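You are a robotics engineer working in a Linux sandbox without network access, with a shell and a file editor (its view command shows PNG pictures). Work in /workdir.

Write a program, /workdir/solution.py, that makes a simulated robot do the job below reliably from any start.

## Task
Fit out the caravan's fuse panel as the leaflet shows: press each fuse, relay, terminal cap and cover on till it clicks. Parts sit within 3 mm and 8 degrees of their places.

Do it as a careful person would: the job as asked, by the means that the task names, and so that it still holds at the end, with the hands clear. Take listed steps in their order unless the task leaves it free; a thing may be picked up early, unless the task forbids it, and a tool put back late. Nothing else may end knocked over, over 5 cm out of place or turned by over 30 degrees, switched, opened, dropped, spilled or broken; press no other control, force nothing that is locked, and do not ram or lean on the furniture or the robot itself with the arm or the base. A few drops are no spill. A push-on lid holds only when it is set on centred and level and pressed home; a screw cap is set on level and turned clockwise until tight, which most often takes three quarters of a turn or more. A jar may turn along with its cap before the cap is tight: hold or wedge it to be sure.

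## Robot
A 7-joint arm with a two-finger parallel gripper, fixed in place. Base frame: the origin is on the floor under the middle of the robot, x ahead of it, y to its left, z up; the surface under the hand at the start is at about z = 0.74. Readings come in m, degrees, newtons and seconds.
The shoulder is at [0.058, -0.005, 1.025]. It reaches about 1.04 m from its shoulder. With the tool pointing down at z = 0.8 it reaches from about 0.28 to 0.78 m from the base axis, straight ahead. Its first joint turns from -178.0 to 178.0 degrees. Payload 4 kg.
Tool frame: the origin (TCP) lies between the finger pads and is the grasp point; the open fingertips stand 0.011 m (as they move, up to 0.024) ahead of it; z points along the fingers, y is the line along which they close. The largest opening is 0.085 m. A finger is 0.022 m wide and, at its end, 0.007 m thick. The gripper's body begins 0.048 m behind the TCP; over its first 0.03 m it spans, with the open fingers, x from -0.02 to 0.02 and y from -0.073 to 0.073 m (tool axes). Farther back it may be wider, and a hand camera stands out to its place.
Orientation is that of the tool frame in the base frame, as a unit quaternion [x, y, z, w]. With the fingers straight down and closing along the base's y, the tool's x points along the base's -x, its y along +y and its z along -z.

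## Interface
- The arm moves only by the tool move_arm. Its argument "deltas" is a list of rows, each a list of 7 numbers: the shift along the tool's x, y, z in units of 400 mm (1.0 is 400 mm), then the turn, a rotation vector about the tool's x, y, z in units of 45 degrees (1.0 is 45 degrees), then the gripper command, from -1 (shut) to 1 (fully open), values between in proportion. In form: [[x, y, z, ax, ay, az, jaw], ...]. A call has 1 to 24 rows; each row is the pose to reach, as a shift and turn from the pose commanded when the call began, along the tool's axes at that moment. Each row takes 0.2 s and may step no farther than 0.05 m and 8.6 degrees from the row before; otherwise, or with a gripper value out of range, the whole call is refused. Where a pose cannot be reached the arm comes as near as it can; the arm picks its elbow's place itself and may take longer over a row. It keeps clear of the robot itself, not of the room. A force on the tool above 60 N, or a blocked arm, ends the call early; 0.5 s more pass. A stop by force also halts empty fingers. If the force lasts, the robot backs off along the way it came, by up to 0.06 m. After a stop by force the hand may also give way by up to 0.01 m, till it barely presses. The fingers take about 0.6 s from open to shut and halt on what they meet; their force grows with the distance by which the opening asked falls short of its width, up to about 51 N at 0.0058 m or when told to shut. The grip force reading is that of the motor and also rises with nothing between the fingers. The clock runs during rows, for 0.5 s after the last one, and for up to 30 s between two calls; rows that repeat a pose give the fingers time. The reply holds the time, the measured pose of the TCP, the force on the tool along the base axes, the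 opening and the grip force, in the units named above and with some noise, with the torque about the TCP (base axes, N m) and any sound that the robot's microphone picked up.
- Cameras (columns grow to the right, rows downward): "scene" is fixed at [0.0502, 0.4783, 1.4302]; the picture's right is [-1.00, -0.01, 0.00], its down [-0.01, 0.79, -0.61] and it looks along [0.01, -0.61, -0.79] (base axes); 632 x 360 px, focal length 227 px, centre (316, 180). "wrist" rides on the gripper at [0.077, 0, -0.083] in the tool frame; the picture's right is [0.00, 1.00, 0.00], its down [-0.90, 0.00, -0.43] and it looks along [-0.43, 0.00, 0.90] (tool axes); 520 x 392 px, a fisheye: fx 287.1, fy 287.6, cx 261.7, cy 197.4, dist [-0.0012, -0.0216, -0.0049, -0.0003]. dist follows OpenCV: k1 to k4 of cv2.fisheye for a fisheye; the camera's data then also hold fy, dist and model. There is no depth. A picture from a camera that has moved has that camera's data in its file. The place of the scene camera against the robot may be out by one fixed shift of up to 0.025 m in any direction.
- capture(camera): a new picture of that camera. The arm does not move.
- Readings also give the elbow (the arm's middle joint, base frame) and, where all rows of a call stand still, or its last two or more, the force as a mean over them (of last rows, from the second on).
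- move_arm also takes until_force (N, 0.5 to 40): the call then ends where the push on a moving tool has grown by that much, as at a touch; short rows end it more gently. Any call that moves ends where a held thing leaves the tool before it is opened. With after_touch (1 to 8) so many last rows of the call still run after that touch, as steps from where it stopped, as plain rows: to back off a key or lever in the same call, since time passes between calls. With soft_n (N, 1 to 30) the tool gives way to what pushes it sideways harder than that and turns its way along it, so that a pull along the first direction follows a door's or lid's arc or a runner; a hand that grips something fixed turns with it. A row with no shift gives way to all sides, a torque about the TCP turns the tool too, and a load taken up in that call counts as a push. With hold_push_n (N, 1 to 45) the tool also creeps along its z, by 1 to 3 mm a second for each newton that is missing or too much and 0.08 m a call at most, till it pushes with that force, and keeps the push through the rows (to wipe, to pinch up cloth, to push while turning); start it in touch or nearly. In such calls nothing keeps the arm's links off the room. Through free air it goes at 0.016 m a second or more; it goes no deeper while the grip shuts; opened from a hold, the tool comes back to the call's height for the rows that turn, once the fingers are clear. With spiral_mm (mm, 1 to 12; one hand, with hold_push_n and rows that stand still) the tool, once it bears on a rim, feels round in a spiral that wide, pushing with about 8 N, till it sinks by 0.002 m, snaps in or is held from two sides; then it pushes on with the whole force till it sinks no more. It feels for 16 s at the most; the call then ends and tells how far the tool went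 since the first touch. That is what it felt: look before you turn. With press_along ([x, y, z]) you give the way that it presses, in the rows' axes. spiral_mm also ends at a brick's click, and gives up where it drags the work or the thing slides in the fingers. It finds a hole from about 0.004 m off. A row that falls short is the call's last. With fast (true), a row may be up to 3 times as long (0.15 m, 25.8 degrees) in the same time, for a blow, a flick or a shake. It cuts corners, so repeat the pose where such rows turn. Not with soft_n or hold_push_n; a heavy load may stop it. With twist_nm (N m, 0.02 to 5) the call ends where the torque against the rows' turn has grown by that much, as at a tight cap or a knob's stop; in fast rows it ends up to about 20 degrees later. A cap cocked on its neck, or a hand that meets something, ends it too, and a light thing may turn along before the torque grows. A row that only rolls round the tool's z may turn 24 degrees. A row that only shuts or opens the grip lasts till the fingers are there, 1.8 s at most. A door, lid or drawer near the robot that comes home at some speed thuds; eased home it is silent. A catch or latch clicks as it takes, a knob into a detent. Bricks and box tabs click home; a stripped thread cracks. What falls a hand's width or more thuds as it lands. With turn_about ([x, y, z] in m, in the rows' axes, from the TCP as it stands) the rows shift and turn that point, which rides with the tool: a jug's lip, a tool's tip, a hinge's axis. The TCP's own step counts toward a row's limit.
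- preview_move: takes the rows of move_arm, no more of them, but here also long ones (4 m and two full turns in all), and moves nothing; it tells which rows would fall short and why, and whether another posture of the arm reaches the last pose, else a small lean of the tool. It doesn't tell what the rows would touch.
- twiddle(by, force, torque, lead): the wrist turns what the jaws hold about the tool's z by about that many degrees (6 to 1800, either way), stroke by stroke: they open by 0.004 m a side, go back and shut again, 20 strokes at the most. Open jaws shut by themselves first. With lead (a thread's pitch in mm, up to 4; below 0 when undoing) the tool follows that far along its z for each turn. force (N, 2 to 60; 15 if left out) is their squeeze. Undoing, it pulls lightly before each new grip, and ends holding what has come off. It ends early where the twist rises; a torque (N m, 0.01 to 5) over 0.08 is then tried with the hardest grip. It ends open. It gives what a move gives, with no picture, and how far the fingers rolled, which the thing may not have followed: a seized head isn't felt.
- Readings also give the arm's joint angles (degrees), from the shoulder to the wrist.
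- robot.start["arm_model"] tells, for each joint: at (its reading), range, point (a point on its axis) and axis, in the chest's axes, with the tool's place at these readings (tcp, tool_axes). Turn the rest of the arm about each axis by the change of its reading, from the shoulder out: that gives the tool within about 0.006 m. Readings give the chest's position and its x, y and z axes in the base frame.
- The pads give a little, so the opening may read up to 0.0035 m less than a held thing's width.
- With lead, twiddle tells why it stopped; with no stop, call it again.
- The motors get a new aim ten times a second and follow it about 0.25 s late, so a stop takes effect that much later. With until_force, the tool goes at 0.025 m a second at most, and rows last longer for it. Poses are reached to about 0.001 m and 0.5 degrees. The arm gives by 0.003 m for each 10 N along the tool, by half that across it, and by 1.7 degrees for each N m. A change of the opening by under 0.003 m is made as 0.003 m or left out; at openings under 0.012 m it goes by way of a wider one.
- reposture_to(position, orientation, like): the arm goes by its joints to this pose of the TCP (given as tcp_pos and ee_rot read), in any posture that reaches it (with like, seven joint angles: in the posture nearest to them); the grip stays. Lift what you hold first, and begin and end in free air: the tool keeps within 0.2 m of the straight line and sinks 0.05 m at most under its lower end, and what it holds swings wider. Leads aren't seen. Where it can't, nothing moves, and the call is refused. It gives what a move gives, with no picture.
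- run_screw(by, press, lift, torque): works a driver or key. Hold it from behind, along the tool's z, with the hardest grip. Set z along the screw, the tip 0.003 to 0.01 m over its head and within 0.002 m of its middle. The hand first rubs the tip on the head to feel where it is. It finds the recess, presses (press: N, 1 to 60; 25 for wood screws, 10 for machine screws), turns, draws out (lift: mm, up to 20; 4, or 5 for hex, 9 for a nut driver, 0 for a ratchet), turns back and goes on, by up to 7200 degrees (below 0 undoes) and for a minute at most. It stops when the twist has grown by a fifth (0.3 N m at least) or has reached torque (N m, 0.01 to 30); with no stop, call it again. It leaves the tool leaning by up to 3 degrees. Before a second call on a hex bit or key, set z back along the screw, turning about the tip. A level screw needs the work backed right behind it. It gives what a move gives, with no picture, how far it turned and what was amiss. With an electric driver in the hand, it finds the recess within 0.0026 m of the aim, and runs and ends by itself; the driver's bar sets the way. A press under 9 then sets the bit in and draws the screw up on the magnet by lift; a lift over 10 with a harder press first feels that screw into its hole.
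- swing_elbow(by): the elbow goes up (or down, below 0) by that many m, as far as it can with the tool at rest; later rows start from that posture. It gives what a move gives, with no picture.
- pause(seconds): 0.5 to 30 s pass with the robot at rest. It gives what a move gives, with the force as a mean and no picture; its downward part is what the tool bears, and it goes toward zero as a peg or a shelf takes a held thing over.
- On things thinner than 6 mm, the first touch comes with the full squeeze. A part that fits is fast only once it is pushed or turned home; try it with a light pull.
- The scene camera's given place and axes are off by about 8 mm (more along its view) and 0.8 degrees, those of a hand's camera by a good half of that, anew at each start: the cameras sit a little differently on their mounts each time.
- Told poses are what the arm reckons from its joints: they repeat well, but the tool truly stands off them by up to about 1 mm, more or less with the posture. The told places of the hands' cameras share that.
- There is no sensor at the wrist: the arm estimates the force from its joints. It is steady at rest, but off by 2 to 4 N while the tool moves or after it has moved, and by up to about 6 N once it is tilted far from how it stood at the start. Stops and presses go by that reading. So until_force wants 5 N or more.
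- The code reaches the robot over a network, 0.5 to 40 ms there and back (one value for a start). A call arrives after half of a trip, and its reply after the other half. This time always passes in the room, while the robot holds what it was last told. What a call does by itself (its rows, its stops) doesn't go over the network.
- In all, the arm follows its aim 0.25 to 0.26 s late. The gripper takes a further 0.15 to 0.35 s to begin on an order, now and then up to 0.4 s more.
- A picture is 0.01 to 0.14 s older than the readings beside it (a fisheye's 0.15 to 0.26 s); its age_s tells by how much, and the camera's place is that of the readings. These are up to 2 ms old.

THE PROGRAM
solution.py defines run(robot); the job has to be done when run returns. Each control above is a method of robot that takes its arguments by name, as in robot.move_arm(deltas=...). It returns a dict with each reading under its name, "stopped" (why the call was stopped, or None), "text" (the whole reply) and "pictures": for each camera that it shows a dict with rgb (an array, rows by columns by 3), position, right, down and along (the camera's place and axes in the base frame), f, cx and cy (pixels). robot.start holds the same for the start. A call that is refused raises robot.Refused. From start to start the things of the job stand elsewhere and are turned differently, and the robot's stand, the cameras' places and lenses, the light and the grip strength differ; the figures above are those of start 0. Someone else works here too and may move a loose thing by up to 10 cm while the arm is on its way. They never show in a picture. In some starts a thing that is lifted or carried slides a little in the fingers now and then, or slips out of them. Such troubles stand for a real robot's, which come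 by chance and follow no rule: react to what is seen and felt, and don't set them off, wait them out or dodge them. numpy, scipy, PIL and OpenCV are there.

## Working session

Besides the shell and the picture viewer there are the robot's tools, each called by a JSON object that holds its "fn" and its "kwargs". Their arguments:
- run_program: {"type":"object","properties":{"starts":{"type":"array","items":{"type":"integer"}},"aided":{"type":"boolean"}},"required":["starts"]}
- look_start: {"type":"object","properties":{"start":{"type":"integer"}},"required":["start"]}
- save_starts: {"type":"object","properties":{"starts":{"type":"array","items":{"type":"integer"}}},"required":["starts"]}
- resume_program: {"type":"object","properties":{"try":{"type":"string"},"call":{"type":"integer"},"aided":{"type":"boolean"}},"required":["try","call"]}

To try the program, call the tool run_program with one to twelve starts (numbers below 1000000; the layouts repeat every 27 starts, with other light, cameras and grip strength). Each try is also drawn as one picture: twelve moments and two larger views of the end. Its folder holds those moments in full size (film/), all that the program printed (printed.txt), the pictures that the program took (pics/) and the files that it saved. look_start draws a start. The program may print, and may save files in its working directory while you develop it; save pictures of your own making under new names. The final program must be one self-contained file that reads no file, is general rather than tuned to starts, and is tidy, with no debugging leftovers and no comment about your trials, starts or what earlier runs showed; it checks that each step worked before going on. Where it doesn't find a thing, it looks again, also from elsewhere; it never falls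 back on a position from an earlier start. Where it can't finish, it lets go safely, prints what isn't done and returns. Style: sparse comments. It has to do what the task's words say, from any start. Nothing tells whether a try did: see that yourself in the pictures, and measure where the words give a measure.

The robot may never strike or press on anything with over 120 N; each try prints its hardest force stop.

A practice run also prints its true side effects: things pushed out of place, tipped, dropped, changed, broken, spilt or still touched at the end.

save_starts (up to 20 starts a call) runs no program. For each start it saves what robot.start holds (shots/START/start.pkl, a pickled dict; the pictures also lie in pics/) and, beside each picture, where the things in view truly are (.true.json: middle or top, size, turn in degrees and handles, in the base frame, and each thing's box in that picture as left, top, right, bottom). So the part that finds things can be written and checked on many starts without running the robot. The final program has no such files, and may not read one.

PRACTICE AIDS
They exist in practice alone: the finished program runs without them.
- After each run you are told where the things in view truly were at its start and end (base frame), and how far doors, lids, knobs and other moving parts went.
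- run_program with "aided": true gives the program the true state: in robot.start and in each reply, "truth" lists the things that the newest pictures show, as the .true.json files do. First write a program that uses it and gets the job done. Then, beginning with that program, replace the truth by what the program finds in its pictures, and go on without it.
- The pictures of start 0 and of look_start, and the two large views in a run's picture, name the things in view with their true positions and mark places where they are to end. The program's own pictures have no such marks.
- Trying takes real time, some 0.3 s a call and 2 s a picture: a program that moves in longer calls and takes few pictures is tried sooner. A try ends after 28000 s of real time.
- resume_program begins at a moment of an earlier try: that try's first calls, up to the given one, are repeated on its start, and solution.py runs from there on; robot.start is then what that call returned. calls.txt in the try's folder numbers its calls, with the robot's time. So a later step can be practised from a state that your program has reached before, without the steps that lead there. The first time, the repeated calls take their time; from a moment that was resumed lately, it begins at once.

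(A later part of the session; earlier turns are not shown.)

```bash
cd /workdir && ls && wc -l src/* && cat build.py && cat ed.py
```

```text
Q0.pkl
ba.py
ba2.py
build.py
cal0.npy
cal0.pkl
crop.py
ctx.py
dev0.py
dv.py
e1.py
e10.py
e11.py
e12.py
e13.py
e14.py
e15.py
e16.py
e17.py
e18.py
e19.py
e2.py
e20.py
e21.py
e22.py
e23.py
e24.py
e25.py
e26.py
e27.py
e28.py
e29.py
e3.py
e30.py
e31.py
e32.py
e33.py
e34.py
e35.py
e36.py
e37.py
e4.py
e5.py
e6.py
e7.py
e8.py
e9.py
ed.py
hv.py
lg.py
lg2.py
lib.py
lst.py
mkres.py
mont.py
o1.txt
o2.txt
obs.npy
or1.py
pics
runs
seg.py
shots
sl.py
solution.py
src
src_019
src_023
src_026
src_029
src_031
src_035
start0
sv.py
t1.py
t2.py
t3.py
t4.py
t5.py
t5h.py
t6.py
t7.py
t8.py
t9.py
v
x1.py
x2.py
x3.py
x4.py
x5.py
x6.py
x7.py
x8.py
xr.py
zoom.py
   138 src/00_geometry.py
   181 src/10_arm.py
    98 src/20_camera.py
    35 src/25_paint.py
   145 src/30_panel.py
   149 src/40_shapes.py
   351 src/50_scene.py
   310 src/60_planning.py
   435 src/70_job.py
    33 src/xbase.py
    50 src/xkin.py
  1925 total
import sys,glob,re
args=sys.argv[1:]; final='--final' in args; extra=[a for a in args if a.endswith('.py')]
out='lib.py' if '--lib' in args else 'solution.py'
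fs=sorted(glob.glob('src/[0-9][0-9]_*.py'))+extra
t='\n\n'.join(open(f).read().strip('\n')+'\n' for f in fs)
if final: t=''.join(l for l in t.splitlines(True) if not l.rstrip().endswith('# DBG'))
open(out,'w').write(t); compile(t,out,'exec')
if out!='lib.py' and not final: open('lib.py','w').write('\n\n'.join(open(f).read().strip('\n')+'\n' for f in fs if f not in extra))
def sub(f,a,b):
    import glob
    f=glob.glob(f'/workdir/src/{f}*.py')[0]
    s=open(f).read(); assert s.count(a)==1,(f,a,s.count(a)); open(f,'w').write(s.replace(a,b))
```

```bash
cd /workdir && cat src/70_job*
```

```text
TABLE_HEIGHT = 0.74
HARDEST_PRESS = 50


def search_path(width, *first):
    """Small steps in the panel's axes: through some first points, then to and fro over a wider area."""
    sweeps = [(way * side * width, y) for y, way in ((1.3, 1), (-1.3, -1), (2.6, 1), (-2.6, -1)) for side in (1, -1)]
    turns = np.array([(0, 0), *first, *sweeps])
    steps = [np.linspace(a, b, round(np.linalg.norm(b - a) / 1.3) + 1)[1:] for a, b in zip(turns, turns[1:])]
    return np.concatenate([turns[:1], *steps]) @ np.eye(2, 3) * MM


BLADE_SEARCH = search_path(3.9, (2.6, 0), (-3.9, 0), (3.9, 0))
HOOD_SEARCH = search_path(5.2, (0, -1.3), (0, 1.3), (0, 0), (3.9, 0), (-5.2, 0), (7.8, 0), (-7.8, 0))


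class Slip(Trouble):
    """The held part has left the fingers."""


class Job:
    def __init__(self, robot):
        self.robot, self.arm = robot, Arm(robot)
        self.mount, self.scene, self.planner = np.zeros(6), None, None
        self.grasp, self.lost_at, self.missed_at = None, None, None

    def look(self):
        time.sleep(0.3)  # the pictures lag behind the arm
        picture = self.robot.capture(camera='wrist')['pictures']['wrist']
        view = View(picture, self.arm.pose, self.arm.opening, self.mount)
        if self.scene:
            self.scene.paint(view)
        self.shots = getattr(self, 'shots', 0) + 1; log('   picture', self.shots); pickle.dump((picture, self.arm.pose, self.arm.opening, self.mount, self.scene and (self.scene.panel, self.scene.gains, self.scene.edge, [(t.shape.name, t.paint, t.pose, bool(t.fitted)) for t in self.scene.things])), open(f'p{self.shots:03d}.pkl', 'wb'))  # DBG
        return view

    @staticmethod
    def overhead(radius, azimuth, z, lean):
        return frame(radius * bearing(azimuth) + z * UP, hand_axes(azimuth, lean, azimuth))

    def find_panel(self):
        first = View(self.robot.start['pictures']['wrist'], self.arm.pose, self.arm.opening, self.mount)
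        panel = spot_panel(first, TABLE_HEIGHT)
        azimuth = 0.6 * heading(self.arm.pose[:3, 3]) if panel is None else heading(panel[:3, 3])
        for swing in (0, -25, 25, -50, 50):
            self.arm.reposture(self.overhead(0.48, azimuth + swing, TABLE_HEIGHT + 0.26, 15))
            view = self.look()
            panel = spot_panel(view, TABLE_HEIGHT)
            if panel is not None:
                return panel, view
        raise Trouble('the panel was not found')

    def survey(self, panel):
        views = []
        for k, swing in enumerate((44, 22, 0, -22, -44)):
            for radius, height, lean in ((0.38, 0.22, 10), (0.64, 0.23, 28))[::-1 if k % 2 else 1]:
                pose = self.overhead(radius, heading(panel[:3, 3]) + swing, panel[2, 3] + height, lean)
                if self.scene:
                    self.travel(pose, FULL_OPENING)
                else:
                    self.arm.go(pose)
                views.append(self.look())
        return views

    def get_bearings(self):
        """Finds the panel, calibrates the camera on its labels and takes stock of the table."""
        panel, view = self.find_panel()
        views = [view]
        for twist, lean, distance in ((90, 25, 0.23), (0, -25, 0.21), (0, 10, 0.22), (180, 10, 0.22)):
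            twist += heading(panel[:3, 0])
            R = hand_axes(twist, lean, twist)
            eye = apply(panel, PANEL_TOP * MM * UP) - distance * R @ turn(y=-14) @ UP
            self.arm.go(frame(eye - R @ CAMERA_PLACE, R))
            views.append(self.look())
        rough = [spot_panel(view, panel[2, 3], panel) for view in views]
        panel = self.calibrate(views, [pose if pose is None else refine_panel(view, pose, (7, 4, 2, 1.5), (9, 9, 9, 0.5, 0.5, 1))
                                       for view, pose in zip(views, rough)], panel)
        views += self.survey(panel)
        panel = self.calibrate(views, [refine_panel(view, panel) for view in views], panel)
        log('panel', panel[:3, 3], heading(panel[:3, 0]))  # DBG
        self.scene = Scene(panel, views)
        self.scene.detect(views)
        self.planner = Planner(self.arm, self.scene)

    def calibrate(self, views, edges, panel):
        usable = [(view, found) for view, found in zip(views, edges) if found is not None]
        if len(usable) < 2:
            raise Trouble("the panel's labels could not be made out")
        self.mount, panel = calibrate(*zip(*usable), panel, self.mount)
        for view in views:
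            view.remount(self.mount)
        return panel

    def check_hold(self):
        arm = self.arm
        if self.grasp and ('left the tool' in (arm.reply['stopped'] or '') or arm.reply['grip_force'] < 5
                           or arm.opening < self.grasp.least_width):
            self.lost_at = apply(arm.pose @ self.grasp.held, self.grasp.shape.middle)
            self.grasp = None
            raise Slip('the part slipped out of the fingers')

    def travel(self, target, opening=None):
        if self.arm.wrist_flipped():
            self.regain_posture()
        load = self.grasp.load if self.grasp else None
        width = self.grasp.width if self.grasp else self.arm.asked_opening if opening is None else opening
        A, via, B = self.planner.route(target, width, load)
        step = 0.03 if self.grasp else 0.04
        legs = [(A, (), None)] * bool(A[2, 3] > self.arm.aim[2, 3] + MM) + [(B, via, opening)]
        for pose, points, jaws in legs + [(target, (), None)] * bool(B[2, 3] > target[2, 3]):
            for _ in range(2):
                arrived = self.arm.go(pose, step, points, jaws)
                self.check_hold()
                if arrived or np.linalg.norm(self.arm.pose[:3, 3] - pose[:3, 3]) > 0.02:
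                    break
                points = ()
            if not arrived:
                self.regain_posture()
                raise Trouble('the arm did not get through')

    def regain_posture(self):
        """Takes the hand up and inward, and brings the arm into its usual posture there."""
        home = self.overhead(0.45, heading(self.arm.pose[:3, 3]), self.scene.table + 0.3, 10)
        self.back_off(0.025)
        for place in (raised_to(self.arm.pose, home[2, 3])[:3, 3], home[:3, 3]):
            self.arm.go(frame(place, self.arm.pose[:3, :3]))
            self.arm.raise_elbow()
        self.arm.reposture(home)
        self.check_hold()

    def touch(self, pose, beyond=3 * MM):
        """Lowers the tool till it meets something. Returns how far above the pose it then stands."""
        self.arm.touch(shifted(pose, -beyond * UP))
        self.check_hold()
        return self.arm.pose[2, 3] - pose[2, 3]

    def rise(self, by):
        self.arm.go(self.arm.above(self.arm.aim, by), 0.015)
        self.check_hold()

    def let_go(self, opening, rise):
        if np.linalg.norm(self.arm.lag()) > 1.5 * MM:
            self.arm.move(self.arm.pose)
        self.grasp = None
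        self.arm.grip(opening)
        self.rise(rise)

    def close_looks(self, spot, height):
        views = []
        for pose in self.planner.viewpoints(spot, height):
            self.travel(pose, FULL_OPENING)
            self.arm.raise_elbow()
            views.append(self.look())
        return views

    def inspect(self, spot, radius=0.06, height=0.16):
        spot = np.array([*spot[:2], self.scene.table])
        self.scene.update(self.close_looks(spot, height), spot, radius)

    def look_for(self, seat, spot):
        """The part for a seat that lies at a spot, or None. Where one is missing, a poor match will do for a few tries."""
        self.inspect(spot, 0.07)
        hunches = self.scene.hunches_for(seat)
        if self.scene.lacks(seat) and hunches and hunches[0].quality > 0 and len(self.planner.failed) < 6:
            self.scene.add(hunches[0])
        return self.scene.nearest(seat, spot, 0.04)

    def follow_hunches(self, seat):
        for hunch in self.scene.hunches_for(seat)[:3]:
            part = self.look_for(seat, hunch.middle) if self.scene.lacks(seat) else None
            if part:
                return part
        return None

    def find(self, seat):
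        """A part for this seat, seen from close by."""
        scene, surveys = self.scene, 0
        for _ in range(8):
            part = None
            scene.cover_astray = seat.shape is COVER and (scene.lacks(seat) or bool(scene.covers_on_panel()))
            known = scene.nearest(seat, apply(scene.panel, seat.place))
            if self.lost_at is not None:
                spot, self.lost_at = self.lost_at, None
                part = self.look_for(seat, spot)
                if part is None and scene.lacks(seat):
                    self.inspect(spot, 0.17, 0.26)
                    part = self.follow_hunches(seat)
            elif known and (surveys or not scene.lacks(seat)):
                self.lost_at = known.middle
            elif surveys < 2:
                surveys += 1
                scene.update(self.survey(scene.panel), scene.panel[:3, 3], 1.0)
                part = self.follow_hunches(seat)
                for thing in [] if part else scene.loose(paint=seat.paint):
                    if len(scene.loose(thing.shape, thing.paint)) > scene.wanted(thing.shape, thing.paint):
                        self.inspect(thing.middle)  # from afar one shape may pass for another
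            if part:
                return part
        return None

    def hover(self, grasp):
        self.travel(shifted(grasp.tool, 0.012 * UP - 0.045 * grasp.tool[:3, 2]), grasp.opening)

    def drag(self, part):
        """Slides a part that has no room beside it into the open, with the shut fingertips on its top."""
        self.planner.failed.clear()
        found = self.planner.dragging(part)
        if found is None:
            raise Trouble('the fingers have no room beside it')
        tool, shift = found
        log('  drag', part.told(), shift)  # DBG
        self.travel(shifted(tool, 0.012 * UP), 0)
        self.touch(tool, part.height / 2)
        self.arm.move(shifted(self.arm.pose, -2.5 * MM * UP))
        self.arm.move(shifted(self.arm.aim, shift), 0.008)
        self.back_off(0.03)
        self.scene.things.remove(part)
        self.lost_at = part.middle + 0.6 * shift

    def pick(self, part, seat, first):
        """Takes the part. Returns the part's and the tool's pose on a stage, or None twice if it can go to its seat."""
        self.scene.misjudged = None
        self.hover(first[0])
        seen = self.scene.refit(part, [self.look()])
        log('   refit', seen.told(), 'moved', (seen.middle - part.middle) / MM)  # DBG
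        moved = np.linalg.norm(seen.middle - part.middle)
        if seen.quality < min(0.4, part.quality - 0.2) or moved > 8 * MM:
            self.missed_at, before = part.middle, self.missed_at
            if before is None or np.linalg.norm(before - part.middle) > 2.5 * MM:  # else it was found there again
                raise Trouble('it does not lie where it was expected')
        elif moved > 2 * MM or part.shape is not COVER:
            part.pose = seen.pose
        grasp, stage, put = self.planner.plan(part, seat) or first
        log('  grasp', grasp.shape.name, 'direct' if stage is None else 'to stage', f'cost {grasp.cost:.1f} axis {grasp.axis} lean {angle_between(grasp.tool[:3, 2], -UP):.0f} roll {self.arm.roll(grasp.tool):.0f}', grasp.tool[:3, 3], grasp.opening, grasp.feel)  # DBG
        self.planner.failed.append(grasp.tool)
        if np.abs(grasp.tool - first[0].tool).max() > 0.1 or grasp.opening != first[0].opening:
            self.hover(grasp)
        lowest = Hand(grasp.opening).lowest(grasp.tool)
        self.arm.go(shifted(grasp.tool, (part.bottom + part.height - lowest + 0.006) * UP))
        height = self.touch(grasp.tool, 3 * MM * grasp.feel)
        log('   height at grasp', height / MM)  # DBG
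        if height > 2.5 * MM:
            raise Trouble('a finger came down on something')
        grasp.close_at(raised_to(self.arm.pose, grasp.tool[2, 3]) if grasp.feel else self.arm.pose)
        narrowest = grasp.width if grasp.shape is part.shape else part.breadth
        width = self.arm.grip(0 if grasp.shape.blades and grasp.axis < 2 else max(narrowest - 4.5 * MM, 0))
        empty = self.arm.reply['grip_force'] < 8
        if grasp.shape is COVER and part.lies_square(self.scene.table) and (empty or width > part.across(grasp.tool) + 3 * MM):
            self.scene.misjudged = part  # it lies on another of its faces
        elif empty:
            self.scene.things.remove(part)
        widest = grasp.width + 2.5 * MM if stage is None else grasp.opening - MM
        if empty or self.scene.misjudged or not grasp.least_width < width < widest:
            self.let_go(grasp.opening, 0.03)
            raise Trouble('the fingers did not close on it squarely')
        self.planner.failed.pop()
        self.scene.things.remove(part)
        self.grasp = grasp
        return stage, put

    def set_down(self, seat, stage, put):
        self.travel(shifted(put, 0.012 * UP))
        height = self.touch(put, 8 * MM)
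        log('   set down at height', height / MM)  # DBG
        part = Thing(self.grasp.shape, seat.paint, stage)
        self.scene.things.append(part)
        self.lost_at, self.missed_at = part.middle, None
        self.let_go(self.grasp.opening, 0.03)
        return part

    def put_back(self, seat):
        """Sets the held part down on the free table."""
        shape = self.grasp.shape
        for up, ready in [(up, ready) for ready in (shape is seat.shape, False) for up in shape.ups]:
            upward = self.grasp.held[:3, :3] @ up
            if abs(upward[1]) < 0.2 and -29 < np.degrees(np.arctan2(upward[0], -upward[2])) < 69:
                found = self.planner.staging([self.grasp], shape, up, seat, ready=ready)
                if found:
                    return self.set_down(seat, *found[1:])
        raise Trouble('there is no place to set it down')

    def feel_for_socket(self, seat, home):
        """Slides the part over its socket under a light push, till blades are caught or a hood has sunk on."""
        for offset in (BLADE_SEARCH if seat.shape.blades else HOOD_SEARCH) @ self.scene.panel[:3, :3].T:
            wanted = raised_to(shifted(home, offset), self.arm.pose[2, 3])
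            self.arm.bear(wanted, 1.8 * MM)
            self.check_hold()
            log('     slide', (offset @ self.scene.panel[:3, :3] / MM).round(1), ((self.arm.pose - home)[:3, 3] @ self.scene.panel[:3, :3] / MM).round(1))  # DBG
            caught = np.linalg.norm((self.arm.pose - wanted)[:2, 3]) > 2.3 * MM
            if caught if seat.shape.blades else self.arm.pose[2, 3] - home[2, 3] < (4.7 if caught else 2.3) * MM:
                return shifted(home, (0.9 * self.arm.pose + 0.1 * wanted - home)[:3, 3] * [1, 1, 0])
        raise Trouble('its socket was not felt')

    def press(self, home, down_to):
        """Pushes straight down, a little harder each time, till it clicks or the tool is that near to `home`."""
        clicks, z = self.arm.clicks, self.arm.pose[2, 3] - 3 * MM
        for _ in range(22):
            z -= 2.5 * MM
            self.arm.bear(raised_to(home, self.arm.pose[2, 3]), self.arm.pose[2, 3] - z)
            self.check_hold()
            off = (self.arm.pose - home)[:3, 3]
            log('     press', (off @ self.scene.panel[:3, :3] / MM).round(1), self.arm.force)  # DBG
            if (self.arm.clicks > clicks or off[2] < down_to or np.linalg.norm(off[:2]) > 3 * MM
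                    or self.arm.force[2] > HARDEST_PRESS or self.arm.reply['stopped']):
                break
        self.arm.move(raised_to(home, self.arm.pose[2, 3]), 0.008)
        return off[2]

    def insert(self, seat):
        """Pushes the held part into its socket and lets go."""
        home = self.planner.seated_tool(self.grasp, seat)
        if home is None:
            raise Trouble('the hand has no room at the seat')
        self.travel(shifted(home, (seat.mouth + 0.012) * UP))
        self.look(); log('   held', self.grasp.held.round(5).tolist())  # DBG
        height = self.touch(home, 0)
        log('   touched', (height - seat.mouth) / MM, 'over the mouth', ((self.arm.pose - home)[:3, 3] @ self.scene.panel[:3, :3] / MM).round(1))  # DBG
        if height > seat.mouth + 4 * MM or (seat.shape.blades and height < 1.5 * MM):
            raise Trouble('it does not sit in the fingers as planned')
        home = self.feel_for_socket(seat, home)
        if self.press(home, 3 * MM if seat.shape is FUSE else -2 * MM) > seat.mouth - 2 * MM:
            raise Trouble('it did not go into its socket')
        self.let_go(self.grasp.width + 8 * MM, seat.shape.core[1, 2] + 0.012)

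    def feel_top(self, seat, press=False):
        """Touches or presses a part's top with shut fingers. Returns how far above its seat it then stands."""
        top = apply(self.scene.panel, seat.place + seat.shape.core[1, 2] * UP)
        home = frame(top + fingertip(0) * UP, hand_axes(heading(self.scene.panel[:3, 0])))
        self.travel(shifted(home, (seat.mouth + 0.008 if seat.shape is not CAP else 0.015) * UP), 0)
        height = self.touch(home)
        log('   top felt', height / MM)  # DBG
        if press and -1.5 * MM < height < seat.mouth + 0.5 * MM:
            height = self.press(home, -2 * MM)
        self.rise(0.02)
        return height

    def fit(self, seat):
        part, misfits, drags = None, 0, 0
        self.planner.failed.clear()
        for _ in range(22):
            try:
                if self.grasp:
                    misfits += 1
                    if misfits % 2 or seat.shape.blades:
                        self.put_back(seat)
                    else:
                        self.grasp.turn_over()  # the pictures don't tell which side of a hood is open
                        part = self.put_back(seat)
                part = part or self.find(seat)
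                if part is None or drags > 4:
                    return False
                self.lost_at = part.middle
                plan = self.planner.plan(part, seat)
                if plan is None:
                    drags += 1
                    self.drag(part)
                    part = None
                    continue
                stage, put = self.pick(part, seat, plan)
                if stage is not None:
                    staged = self.set_down(seat, stage, put)
                    part = staged if staged.shape is seat.shape and part.lies_square(self.scene.table) else None
                    continue
                clicks = self.arm.clicks
                self.insert(seat)
                part = Thing(seat.shape, seat.paint, self.scene.panel @ frame(seat.place))
                self.scene.things.append(part)
                self.lost_at = part.middle
                height = self.feel_top(seat, press=True) if self.arm.clicks == clicks else 0
                log('  END', seat.name, 'height', height / MM, 'clicks', self.arm.clicks - clicks)  # DBG
                if self.arm.clicks == clicks and abs(height) > 0.7 * MM:
                    raise Trouble('it did not click')
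                part.fitted, self.lost_at = seat, None
                return True
            except Trouble as trouble:
                print(f'{seat.name}: {trouble}')
                log('  TROUBLE', seat.name, trouble)  # DBG
                part = None
                self.back_off(0.025)
        return False

    def look_over(self):
        """The seats whose parts can be neither seen nor felt there any more."""
        empty = []
        try:
            views = self.close_looks(self.scene.panel[:3, 3], 0.24)
            for part in [thing for thing in self.scene.things if thing.fitted]:
                log('  over', self.scene.refit(part, views).told())  # DBG
                if not self.scene.refit(part, views).quality > 0.3 and self.feel_top(part.fitted) < -2 * MM:
                    self.scene.things.remove(part)
                    empty.append(part.fitted)
        except Trouble as trouble:
            print(f'looking over the panel: {trouble}')
        return empty

    def back_off(self, by):
        if np.linalg.norm(self.arm.lag()) > 1.5 * MM:
            self.arm.move(self.arm.pose)
        try:
            self.rise(by)
        except Slip:
            pass

    def leave(self, seat):
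        """Ends with empty fingers, well above the work."""
        try:
            if self.grasp:
                self.put_back(seat)
        except Trouble:
            if self.grasp:
                self.arm.touch(raised_to(self.arm.pose, self.scene.table))
                self.let_go(self.grasp.opening, 0.03)
        self.back_off(0.1)

    def run(self):
        """Returns the seats that are still empty."""
        self.get_bearings()
        left = list(SEATS)
        while left:
            seat = left[0]
            log('SEAT', seat.name, self.arm.reply['time_s'])  # DBG
            if not self.fit(seat):
                break
            left.pop(0)
            if seat is SEATS[-len(ROWS) - 1]:  # the last one before the covers
                left = self.look_over() + left
        self.leave(seat)
        return left


def run(robot):
    try:
        left = Job(robot).run()
        print('Not done: ' + '; '.join(seat.name for seat in left) if left else 'Every part has clicked home.')
    except Trouble as trouble:
        print(f'Not done: the panel is not fitted out, since {trouble}.')
```

```bash
cd /workdir && cat src/00_* src/10_* src/20_* src/25_*
```

```text
"""Fit out the caravan's fuse panel in the leaflet's order: fuses, relays, terminal caps, covers."""
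import heapq
import itertools
import pickle  # DBG
import time

import cv2
import numpy as np
from scipy.optimize import least_squares
from scipy.spatial import ConvexHull
from scipy.spatial.transform import Rotation

MM = 1e-3
UP = np.array([0.0, 0.0, 1.0])
DOWNWARD = np.diag([1.0, -1.0, -1.0])
LOG = []  # DBG
def log(*a): LOG.append(' '.join(np.array2string(x, precision=4, suppress_small=True, max_line_width=200) if isinstance(x, np.ndarray) else f'{x:.4g}' if isinstance(x, float) else str(x) for x in a)); (print(LOG[-1]) if __name__ == 'lib' else open('log.txt', 'a').write(LOG[-1] + '\n'))  # DBG


class Trouble(Exception):
    """A step did not work out."""


def unit(v):
    v = np.asarray(v, float)
    return v / np.maximum(np.linalg.norm(v, axis=-1, keepdims=True), 1e-12)


def wrap(degrees, period=360):
    return (degrees + period / 2) % period - period / 2


def heading(v):
    return np.degrees(np.arctan2(v[..., 1], v[..., 0]))


def bearing(degrees):
    return np.array([np.cos(np.radians(degrees)), np.sin(np.radians(degrees)), 0.0])


def angle_between(a, b):
    return np.degrees(np.arccos(np.clip(np.sum(unit(a) * unit(b), axis=-1), -1, 1)))


def turn(x=0.0, y=0.0, z=0.0):
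    return cv2.Rodrigues(np.radians([float(x), float(y), float(z)]))[0]


def turn_vector(R):
    return Rotation.from_matrix(R).as_rotvec(degrees=True)


def frame(p=(0, 0, 0), R=np.eye(3)):
    T = np.eye(4)
    T[:3, :3], T[:3, 3] = R, p
    return T


def inverse(T):
    return frame(-T[:3, :3].T @ T[:3, 3], T[:3, :3].T)


def apply(T, points):
    return np.asarray(points) @ T[:3, :3].T + T[:3, 3]


def shifted(T, by):
    return frame(T[:3, 3] + by, T[:3, :3])


def raised_to(T, z):
    return frame([T[0, 3], T[1, 3], z], T[:3, :3])


def nudged(T, step):
    """T moved by six numbers along its own axes: millimetres, then degrees."""
    return T @ frame(np.asarray(step[:3]) * MM, turn(*step[3:]))


def hand_axes(twist, lean=0.0, toward=0.0):
    """Tool axes: fingers down with the camera at bearing `twist`, then swung by `lean` toward a bearing."""
    return turn(*(lean * bearing(toward - 90))) @ turn(z=twist) @ DOWNWARD


def swing_and_twist(R):
    swing = unit(np.cross(-UP, R[:, 2])) * angle_between(-UP, R[:, 2])
    return swing, heading(turn(*-swing) @ R[:, 0])


def box(x, y, z):
    """A box from three ranges in millimetres, as its low and high corner."""
    return np.array([x, y, z], float).T * MM


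def span(middle, size):
    return middle - size / 2, middle + size / 2


def extent(points):
    return np.array([points.min(0), points.max(0)])


def corners(b):
    return np.array(list(itertools.product(*b.T)))


def walls(b):
    return [np.where(np.arange(3) == axis, b[side], b) for axis in (0, 1) for side in (0, 1)]


def box_distance(b, points):
    d = np.abs(points - b.mean(0)) - (b[1] - b[0]) / 2
    return np.linalg.norm(np.maximum(d, 0), axis=-1) + np.minimum(d.max(-1), 0)


def box_blocks(b, points, eye, margin=0.15 * MM):
    """Which of the points are hidden from the eye by the box."""
    d = eye - points
    d = np.where(np.abs(d) < 1e-9, 1e-9, d)
    low, high = (b[0] + margin - points) / d, (b[1] - margin - points) / d
    enter, leave = np.minimum(low, high).max(-1), np.maximum(low, high).min(-1)
    return (enter < leave) & (leave > 0) & (enter < 1)


def lattice(b, pitch):
    axes = [np.linspace(low, high, int(np.ceil((high - low) / pitch)) + 1) for low, high in b.T]
    return np.stack(np.meshgrid(*axes), -1).reshape(-1, 3)


def box_skin(b, pitch):
    points = lattice(b, pitch)
    return points[box_distance(b, points) > -1e-9]


def hull_skin(cloud, pitch):
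    points, planes = lattice(extent(cloud), pitch), ConvexHull(cloud).equations
    depth = -(points @ planes[:, :3].T + planes[:, 3]).max(1)
    return points[(depth > -0.25 * pitch) & (depth < 0.7 * pitch)]
FULL_OPENING = 0.085
PAD_HALF_WIDTH = 0.011


def fingertip(opening):
    """How far the fingertips stand ahead of the TCP."""
    return np.interp(opening, np.array([0, 10, 19, 30, 43, 60, 85]) * MM,
                     np.array([24.1, 24.4, 24.3, 23.7, 22.2, 18.8, 11.0]) * MM)


def finger_boxes(opening):
    gap, tip = opening / MM / 2, fingertip(opening) / MM
    right = [box((-11, 11), (gap, gap + 7), (tip - 38, tip)),
             box((-8, 8), (gap + 7, gap + 12.5), (tip - 38, tip - 7)),
             box((-14, 14), (gap, gap + 29), (tip - 48, tip - 35)),
             box((-20, 20), (0, (gap + 29 + 70) / 2), (-48, tip - 45))]
    return right + [np.sort(b * [1, -1, 1], axis=0) for b in right]


HAND_BOXES = [box((-21, 21), (-73, 73), (-90, -46)),
              box((-38, 38), (-42, 42), (-145, -78)),
              box((-57, -30), (-24, 24), (-130, -88)),
              box((40, 104), (-21, 21), (-128, -78)),
              box((30, 86), (-49, 49), (-190, -118)),
              box((-46, 46), (-46, 46), (-355, -145))]


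class Arm:
    """The arm with its gripper; keeps track of the commanded pose, from which rows are counted."""

    def __init__(self, robot):
        self.robot = robot
        model = robot.start['arm_model']
        points, axes = np.array(model['point']) + robot.start['chest position'], np.array(model['axis'])
        self.shoulder = np.array([*points[0, :2], points[1, 2]])
        self.upper_arm = abs((points[3] - points[1]) @ axes[2])
        self.forearm = abs((points[5] - points[3]) @ axes[4])
        self.hand = abs((np.array(model['tcp']) + robot.start['chest position'] - points[5]) @ axes[6])
        self.limits = np.array(model['range'])
        self.clicks = 0
        self.read(robot.start)
        self.aim = self.pose
        self.asked_opening = min(self.opening, FULL_OPENING)

    def read(self, reply):
        self.reply = reply
        self.pose = frame(reply['tcp_pos'], Rotation.from_quat(reply['ee_rot']).as_matrix())
        self.force = np.array(reply.get('mean force', reply['wrist_force']))
        self.opening, self.joints = reply['grip_width'], np.array(reply['joint angles'])
        self.clicks += any(word in str(reply.get('heard', '')) for word in ('snap', 'click'))
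        log(f"    t{reply['time_s']} {reply['tcp_pos']} F{reply['wrist_force']} w{self.opening} g{reply['grip_force']} q{np.round(self.joints).astype(int).tolist()} {reply.get('heard', '')} {(reply['stopped'] or '')[:70]}")  # DBG

    def posture(self, T):
        """Joint angles with the elbow straight up (None if out of reach), and the elbow's place."""
        line = T[:3, 3] - self.hand * T[:3, 2] - self.shoulder
        a, b, d = self.upper_arm, self.forearm, np.linalg.norm(line)
        if not abs(a - b) < d < a + b:
            return None, None
        swivel = heading(line)
        bend = np.degrees(np.arccos((d * d - a * a - b * b) / (2 * a * b)))
        pitch = angle_between(line, UP) - np.degrees(np.arccos((a * a + d * d - b * b) / (2 * a * d)))
        M = (turn(z=swivel) @ turn(y=pitch + bend)).T @ T[:3, :3] * [-1, -1, 1]
        wrist = np.degrees([-np.arctan2(M[1, 2], M[0, 2]), np.arccos(np.clip(M[2, 2], -1, 1)),
                            -np.arctan2(M[2, 1], -M[2, 0])])
        elbow = self.shoulder + a * turn(z=swivel) @ turn(y=pitch) @ UP
        return np.array([swivel, pitch, 0, bend, *wrist]), elbow

    def roll(self, T):
        """The hand's twist counted from the camera facing outward, which is the middle of the last joint's range."""
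        return wrap(swing_and_twist(T[:3, :3])[1] - heading(T[:3, 3] - self.shoulder))

    def ease(self, T):
        """Degrees left before a joint's end or a singular posture; below zero the pose is not used."""
        q, _ = self.posture(T)
        if q is None:
            return -90.0
        roll = self.roll(T)
        last_joint = roll + 0.6 * wrap(q[6] - roll)  # the elbow takes over a share of the turn
        return min(q[3] - 16, self.limits[3, 1] - 4 - q[3], 80 - abs(q[4]), q[5] - 10,
                   self.limits[5, 1] - 8 - q[5], 162 - max(abs(roll), abs(last_joint)))

    def above(self, T, by):
        """The pose raised by so much, or as far as the arm easily reaches."""
        least = min(-2, self.ease(T) - 3)
        return next(S for S in (shifted(T, k * by * UP) for k in np.linspace(1, 0, 7)) if self.ease(S) > least)

    def between(self, A, B, step, via=()):
        """Poses from A to B; the hand rolls the way that keeps the last joint off its ends."""
        (swing_a, twist_a), (swing_b, twist_b) = swing_and_twist(A[:3, :3]), swing_and_twist(B[:3, :3])
        spin = wrap(twist_b - twist_a)
        if abs(spin) > 20:
            spin = self.roll(B) - self.roll(A) + wrap(heading(B[:3, 3] - self.shoulder) - heading(A[:3, 3] - self.shoulder))
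        turned = np.linalg.norm([*(swing_b - swing_a), spin]) * (1 + 0.1 * np.linalg.norm(swing_a + swing_b) / 90)
        line = np.array([A[:3, 3], *via, B[:3, 3]])
        covered = np.r_[0, np.cumsum(np.linalg.norm(np.diff(line, axis=0), axis=1) + 1e-9)]
        n = int(np.ceil(max(covered[-1] / step, turned / 8, 1)))
        return [frame([np.interp(k * covered[-1], covered, values) for values in line.T],
                      turn(*(swing_a + k * (swing_b - swing_a))) @ hand_axes(twist_a + k * spin))
                for k in np.arange(1, n + 1) / n]

    def send(self, poses, **options):
        """Runs the poses as rows. Returns False if a call ended early."""
        jaw = float(np.clip(2 * self.asked_opening / FULL_OPENING - 1, -1, 1))
        for first in range(0, len(poses), 24):
            chunk = poses[first:first + 24]
            steps = [inverse(self.aim) @ T for T in chunk]
            rows = [[*map(float, S[:3, 3] / 0.4), *map(float, turn_vector(S[:3, :3]) / 45), jaw] for S in steps]
            try:
                self.read(self.robot.move_arm(deltas=rows, **options))
            except self.robot.Refused as refusal:
                raise Trouble(f'a move was refused ({refusal})')
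            self.aim = chunk[-1]
            if self.reply['stopped'] or 'short' in self.reply['text']:
                log('    ended early:', self.reply['text'].split('elbow:')[1].split('chest pos')[0][24:300].replace('\n', ' '))  # DBG
                self.aim = self.pose
                return False
        return True

    def lag(self):
        return self.pose[:3, 3] - self.aim[:3, 3]

    def move(self, target, step=0.04, via=(), opening=None, **options):
        """A move that may meet something."""
        if opening is not None:
            self.asked_opening = opening
        return self.send(self.between(self.aim, target, step, via), **options)

    def go(self, target, step=0.04, via=(), opening=None):
        """A move through free air. Returns whether the tool got there."""
        start = self.aim
        if self.move(target, step, via, opening) and np.linalg.norm(self.lag()) > 2.2 * MM:
            self.send([target])  # a stretched arm takes longer to settle
        error = inverse(target) @ self.pose
        shift, twist = error[:3, 3] / MM, turn_vector(error[:3, :3])
        if np.linalg.norm(shift) > 5 or np.linalg.norm(twist) > 2.5:
            log('    missed by', np.round(shift, 1), np.round(twist, 1))  # DBG
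            if np.linalg.norm(self.force) < 7:
                self.aim = self.pose
            return False
        if np.linalg.norm(target[:3, 3] - start[:3, 3]) > 0.01:
            self.aim = nudged(self.aim, 0.25 * np.r_[shift, twist])
        return True

    def touch(self, target):
        """Goes slowly toward a pose until the tool meets something. Returns whether it did."""
        return not self.move(target, 0.004, until_force=6)

    def bear(self, pose, depth):
        """Aims below a pose in the way that the arm's give turns into a plain downward push."""
        outward = unit((pose[:3, 3] - self.shoulder) * [1, 1, 0])
        tilt = turn(*(0.058 * depth / MM * np.cross(UP, outward)))
        return self.move(frame(pose[:3, 3] - depth * (UP + 0.33 * outward), tilt @ pose[:3, :3]), 0.008)

    def grip(self, opening):
        self.asked_opening = opening
        self.send([self.aim])
        return self.opening

    def reposture(self, T):
        q, _ = self.posture(T)
        try:
            self.read(self.robot.reposture_to(
                position=[float(v) for v in T[:3, 3]],
                orientation=[float(v) for v in Rotation.from_matrix(T[:3, :3]).as_quat()],
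                like=None if q is None else [float(v) for v in np.clip(q, *self.limits.T)]))
        except self.robot.Refused as refusal:
            raise Trouble(f'a change of posture was refused ({refusal})')
        arrived = np.linalg.norm(self.pose[:3, 3] - T[:3, 3]) < 0.003
        self.aim = T if arrived else self.pose
        return arrived

    def wrist_flipped(self):
        return self.joints[5] < 0 and abs(self.joints[4]) > 100

    def raise_elbow(self):
        """Brings the elbow back up where it has drifted to the side."""
        if abs(self.joints[2]) > 40:
            try:
                self.read(self.robot.swing_elbow(by=0.3))
            except self.robot.Refused:
                pass
CAMERA_PLACE, CAMERA_AXIS = np.array([0.077, 0, -0.083]), unit([-0.43, 0, 0.9])


class View:
    """A wrist picture with the camera's place, corrected by how the camera sits on its mount."""

    def __init__(self, picture, tool, opening, mount):
        self.rgb = picture['rgb'].astype(np.float32)
        self.focal = np.array([picture['f'], picture.get('fy', picture['f'])])
        self.centre = np.array([picture['cx'], picture['cy']])
        self.dist = np.array(picture['dist'])
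        axes = np.array([picture['right'], picture['down'], picture['along']]).T
        self.told = frame(picture['position'], Rotation.from_matrix(axes).as_matrix())
        self.tool, self.opening = tool, opening
        self.remount(mount)

    def remount(self, mount):
        self.pose = nudged(self.told, mount)
        self.eye = self.pose[:3, 3]
        height, width = self.rgb.shape[:2]
        rows, columns = np.mgrid[:height, :width]
        self.lens = np.hypot(columns - self.centre[0], rows - self.centre[1]) < 0.97 * self.focal[0]
        self.lens[:2] = self.lens[-2:] = self.lens[:, :2] = self.lens[:, -2:] = False
        hand = [apply(self.tool, box_skin(b, 0.012)) for b in finger_boxes(self.opening) + HAND_BOXES[:1]]
        self.clear = (self.lens & ~self.covered(hand, 2 if np.any(mount) else 15)).astype(np.float32)

    def covered(self, clouds, margin):
        """The pixels that convex point clouds cover, with a margin."""
        mask = np.zeros(self.rgb.shape[:2], np.uint8)
        for points in clouds:
            points = points[angle_between(points - self.eye, self.pose[:3, 2]) < 80]
            if len(points) > 2:
                outline = cv2.convexHull(self.project(points).astype(np.float32))
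                cv2.fillConvexPoly(mask, np.round(outline * 8).astype(np.int32), 1, shift=3)
        return cv2.dilate(mask, cv2.getStructuringElement(cv2.MORPH_ELLIPSE, (2 * margin + 1,) * 2)) > 0

    def project(self, points, pose=None):
        pose = self.pose if pose is None else pose
        local = (points - pose[:3, 3]) @ pose[:3, :3]
        radius = np.hypot(local[..., 0], local[..., 1]) + 1e-12
        theta = np.minimum(np.arctan2(radius, local[..., 2]), 1.45)
        bent = theta * np.polyval([*self.dist[::-1], 1], theta * theta)
        return local[..., :2] * (bent / radius)[..., None] * self.focal + self.centre

    def rays(self, pixels):
        xy = (np.asarray(pixels, float) - self.centre) / self.focal
        bent = np.linalg.norm(xy, axis=-1, keepdims=True) + 1e-12
        theta = bent
        for _ in range(6):
            theta = bent / np.polyval([*self.dist[::-1], 1], theta * theta)
        return np.concatenate([xy / bent * np.sin(theta), np.cos(theta)], -1) @ self.pose[:3, :3].T

    def on_level(self, pixels, z):
        rays = self.rays(pixels)
        return self.eye + rays * (z - self.eye[2]) / np.minimum(rays[..., 2:], -1e-3)

    def shows(self, points):
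        return sample(self.clear, self.project(points)) > 0.99


def sample(image, pixels, mode=cv2.INTER_LINEAR):
    count = pixels.size // 2
    flat = np.zeros((count // 512 + 1, 512, 2), np.float32)
    flat.reshape(-1, 2)[:count] = pixels.reshape(-1, 2)
    values = cv2.remap(image, flat, None, mode, borderMode=cv2.BORDER_REPLICATE)
    return values.reshape(-1, *image.shape[2:])[:count].reshape(pixels.shape[:-1] + image.shape[2:])


def grid(middle, half, pitch):
    """Level points around a middle; columns run along x and rows along y."""
    steps = np.arange(-round(half / pitch), round(half / pitch) + 1) * pitch
    x, y = np.meshgrid(steps, steps)
    return np.stack([x, y, 0 * x], -1) + middle


def find_edges(view, points, tangents, reach, darker=None):
    """Searches across each model edge for the picture's edge. Returns pixels, normals and contrasts."""
    pixels = view.project(points)
    along = unit(view.project(points + 0.2 * MM * tangents) - pixels)
    normals = along[:, ::-1] * [1, -1]
    if darker is not None:
        normals *= np.sign(np.sum(normals * (view.project(points + 0.2 * MM * darker) - pixels), -1, keepdims=True))
    offsets = np.arange(-reach - 1, reach + 1.01, 0.5)
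    line = pixels[:, None] + offsets[:, None] * normals[:, None]
    profile = sum(sample(view.rgb, line + k * along[:, None], cv2.INTER_CUBIC) for k in (-1, 0, 1)) / 3
    slope = profile[:, 2:] - profile[:, :-2]
    strength = np.linalg.norm(slope, axis=-1) if darker is None else np.maximum(-slope.sum(-1), 0)
    before, here, after = strength[:, :-2], strength[:, 1:-1], strength[:, 2:]
    peaks = (here >= before) & (here >= after)
    best = np.argmax(peaks * np.sqrt(here) * np.exp(-(offsets[2:-2] / (reach + 0.5)) ** 2), 1)
    pick = np.arange(len(best)), best
    offset = offsets[2:-2][best] + 0.25 * (before - after)[pick] / np.minimum((before - 2 * here + after)[pick], -1e-6)
    return pixels + np.clip(offset, -reach, reach)[:, None] * normals, normals, here[pick] * peaks[pick]


def soften(errors, scale):
    """Residuals whose squares grow only logarithmically, so that stray edges count little."""
    return np.sign(errors) * scale * np.sqrt(np.log1p((errors / scale) ** 2))
TABLE_RGB = np.array([150, 119, 96], np.float32)
HUES = {'red': (-2, 0.32), 'orange': (32, 0.34), 'yellow': (70, 0.38),
        'green': (138, 0.14), 'blue': (-116, 0.15), 'purple': (-65, 0.16)}


def ramp(values, zero, one):
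    return np.clip((values - zero) / (one - zero), 0, 1)


def paint_maps(rgb):
    """For each paint, how surely each pixel has it. The picture is balanced so that the table has TABLE_RGB."""
    red, green, blue = cv2.split(cv2.GaussianBlur(rgb, (0, 0), 0.6))
    light = np.maximum(np.maximum(red, green), blue)
    a, b = (red - green) / (np.minimum(light, 150) + 30), (green - blue) / (np.minimum(light, 150) + 30)
    strengths = [a * np.cos(np.radians(hue)).item() + b * np.sin(np.radians(hue)).item() for hue, _ in HUES.values()]
    strongest = np.maximum.reduce(strengths)
    maps = {colour: ramp(strength, least - 0.07, least + 0.07) * (strength >= strongest)
            for (colour, (_, least)), strength in zip(HUES.items(), strengths)}
    plain = 1 - np.maximum.reduce(list(maps.values()))
    warmth = cv2.GaussianBlur((0.8 * (red - green) + 0.6 * (green - blue)) / (light + 30), (0, 0), 0.6)
    neutral = plain * ramp(warmth, 0.185, 0.125)
    dark, bright = ramp(light + 300 * warmth, 135, 110), ramp(light - 600 * warmth, 125, 155)
    maps['black'] = np.minimum(dark, plain * ramp(warmth, 0.15, 0.09))
    maps['metal'] = neutral * (1 - dark) * ramp(light, 75, 105) * ramp(b, -0.1, -0.05) * ramp(a, -0.1, -0.05)
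    maps['white'] = maps['metal'] * bright
    maps['clear'] = maps['metal']
    maps['table'] = (plain - neutral) * ramp(light, 225, 205) * ramp(np.abs(0.6 * a - 0.8 * b), 0.12, 0.07)
    return maps


def haze_map(rgb, white, dark):
    """How surely a clear cover lies over the panel at each pixel: it tints white parts blue and lightens dark ones."""
    red, _, blue = cv2.split(cv2.GaussianBlur(rgb, (0, 0), 1.2))
    tint = (blue * white[0] / white[2] - red) / (red + 60)
    return np.where(dark, ramp(cv2.erode(blue, np.ones((3, 3))), 80, 105), ramp(tint, 0.005, 0.015))
```

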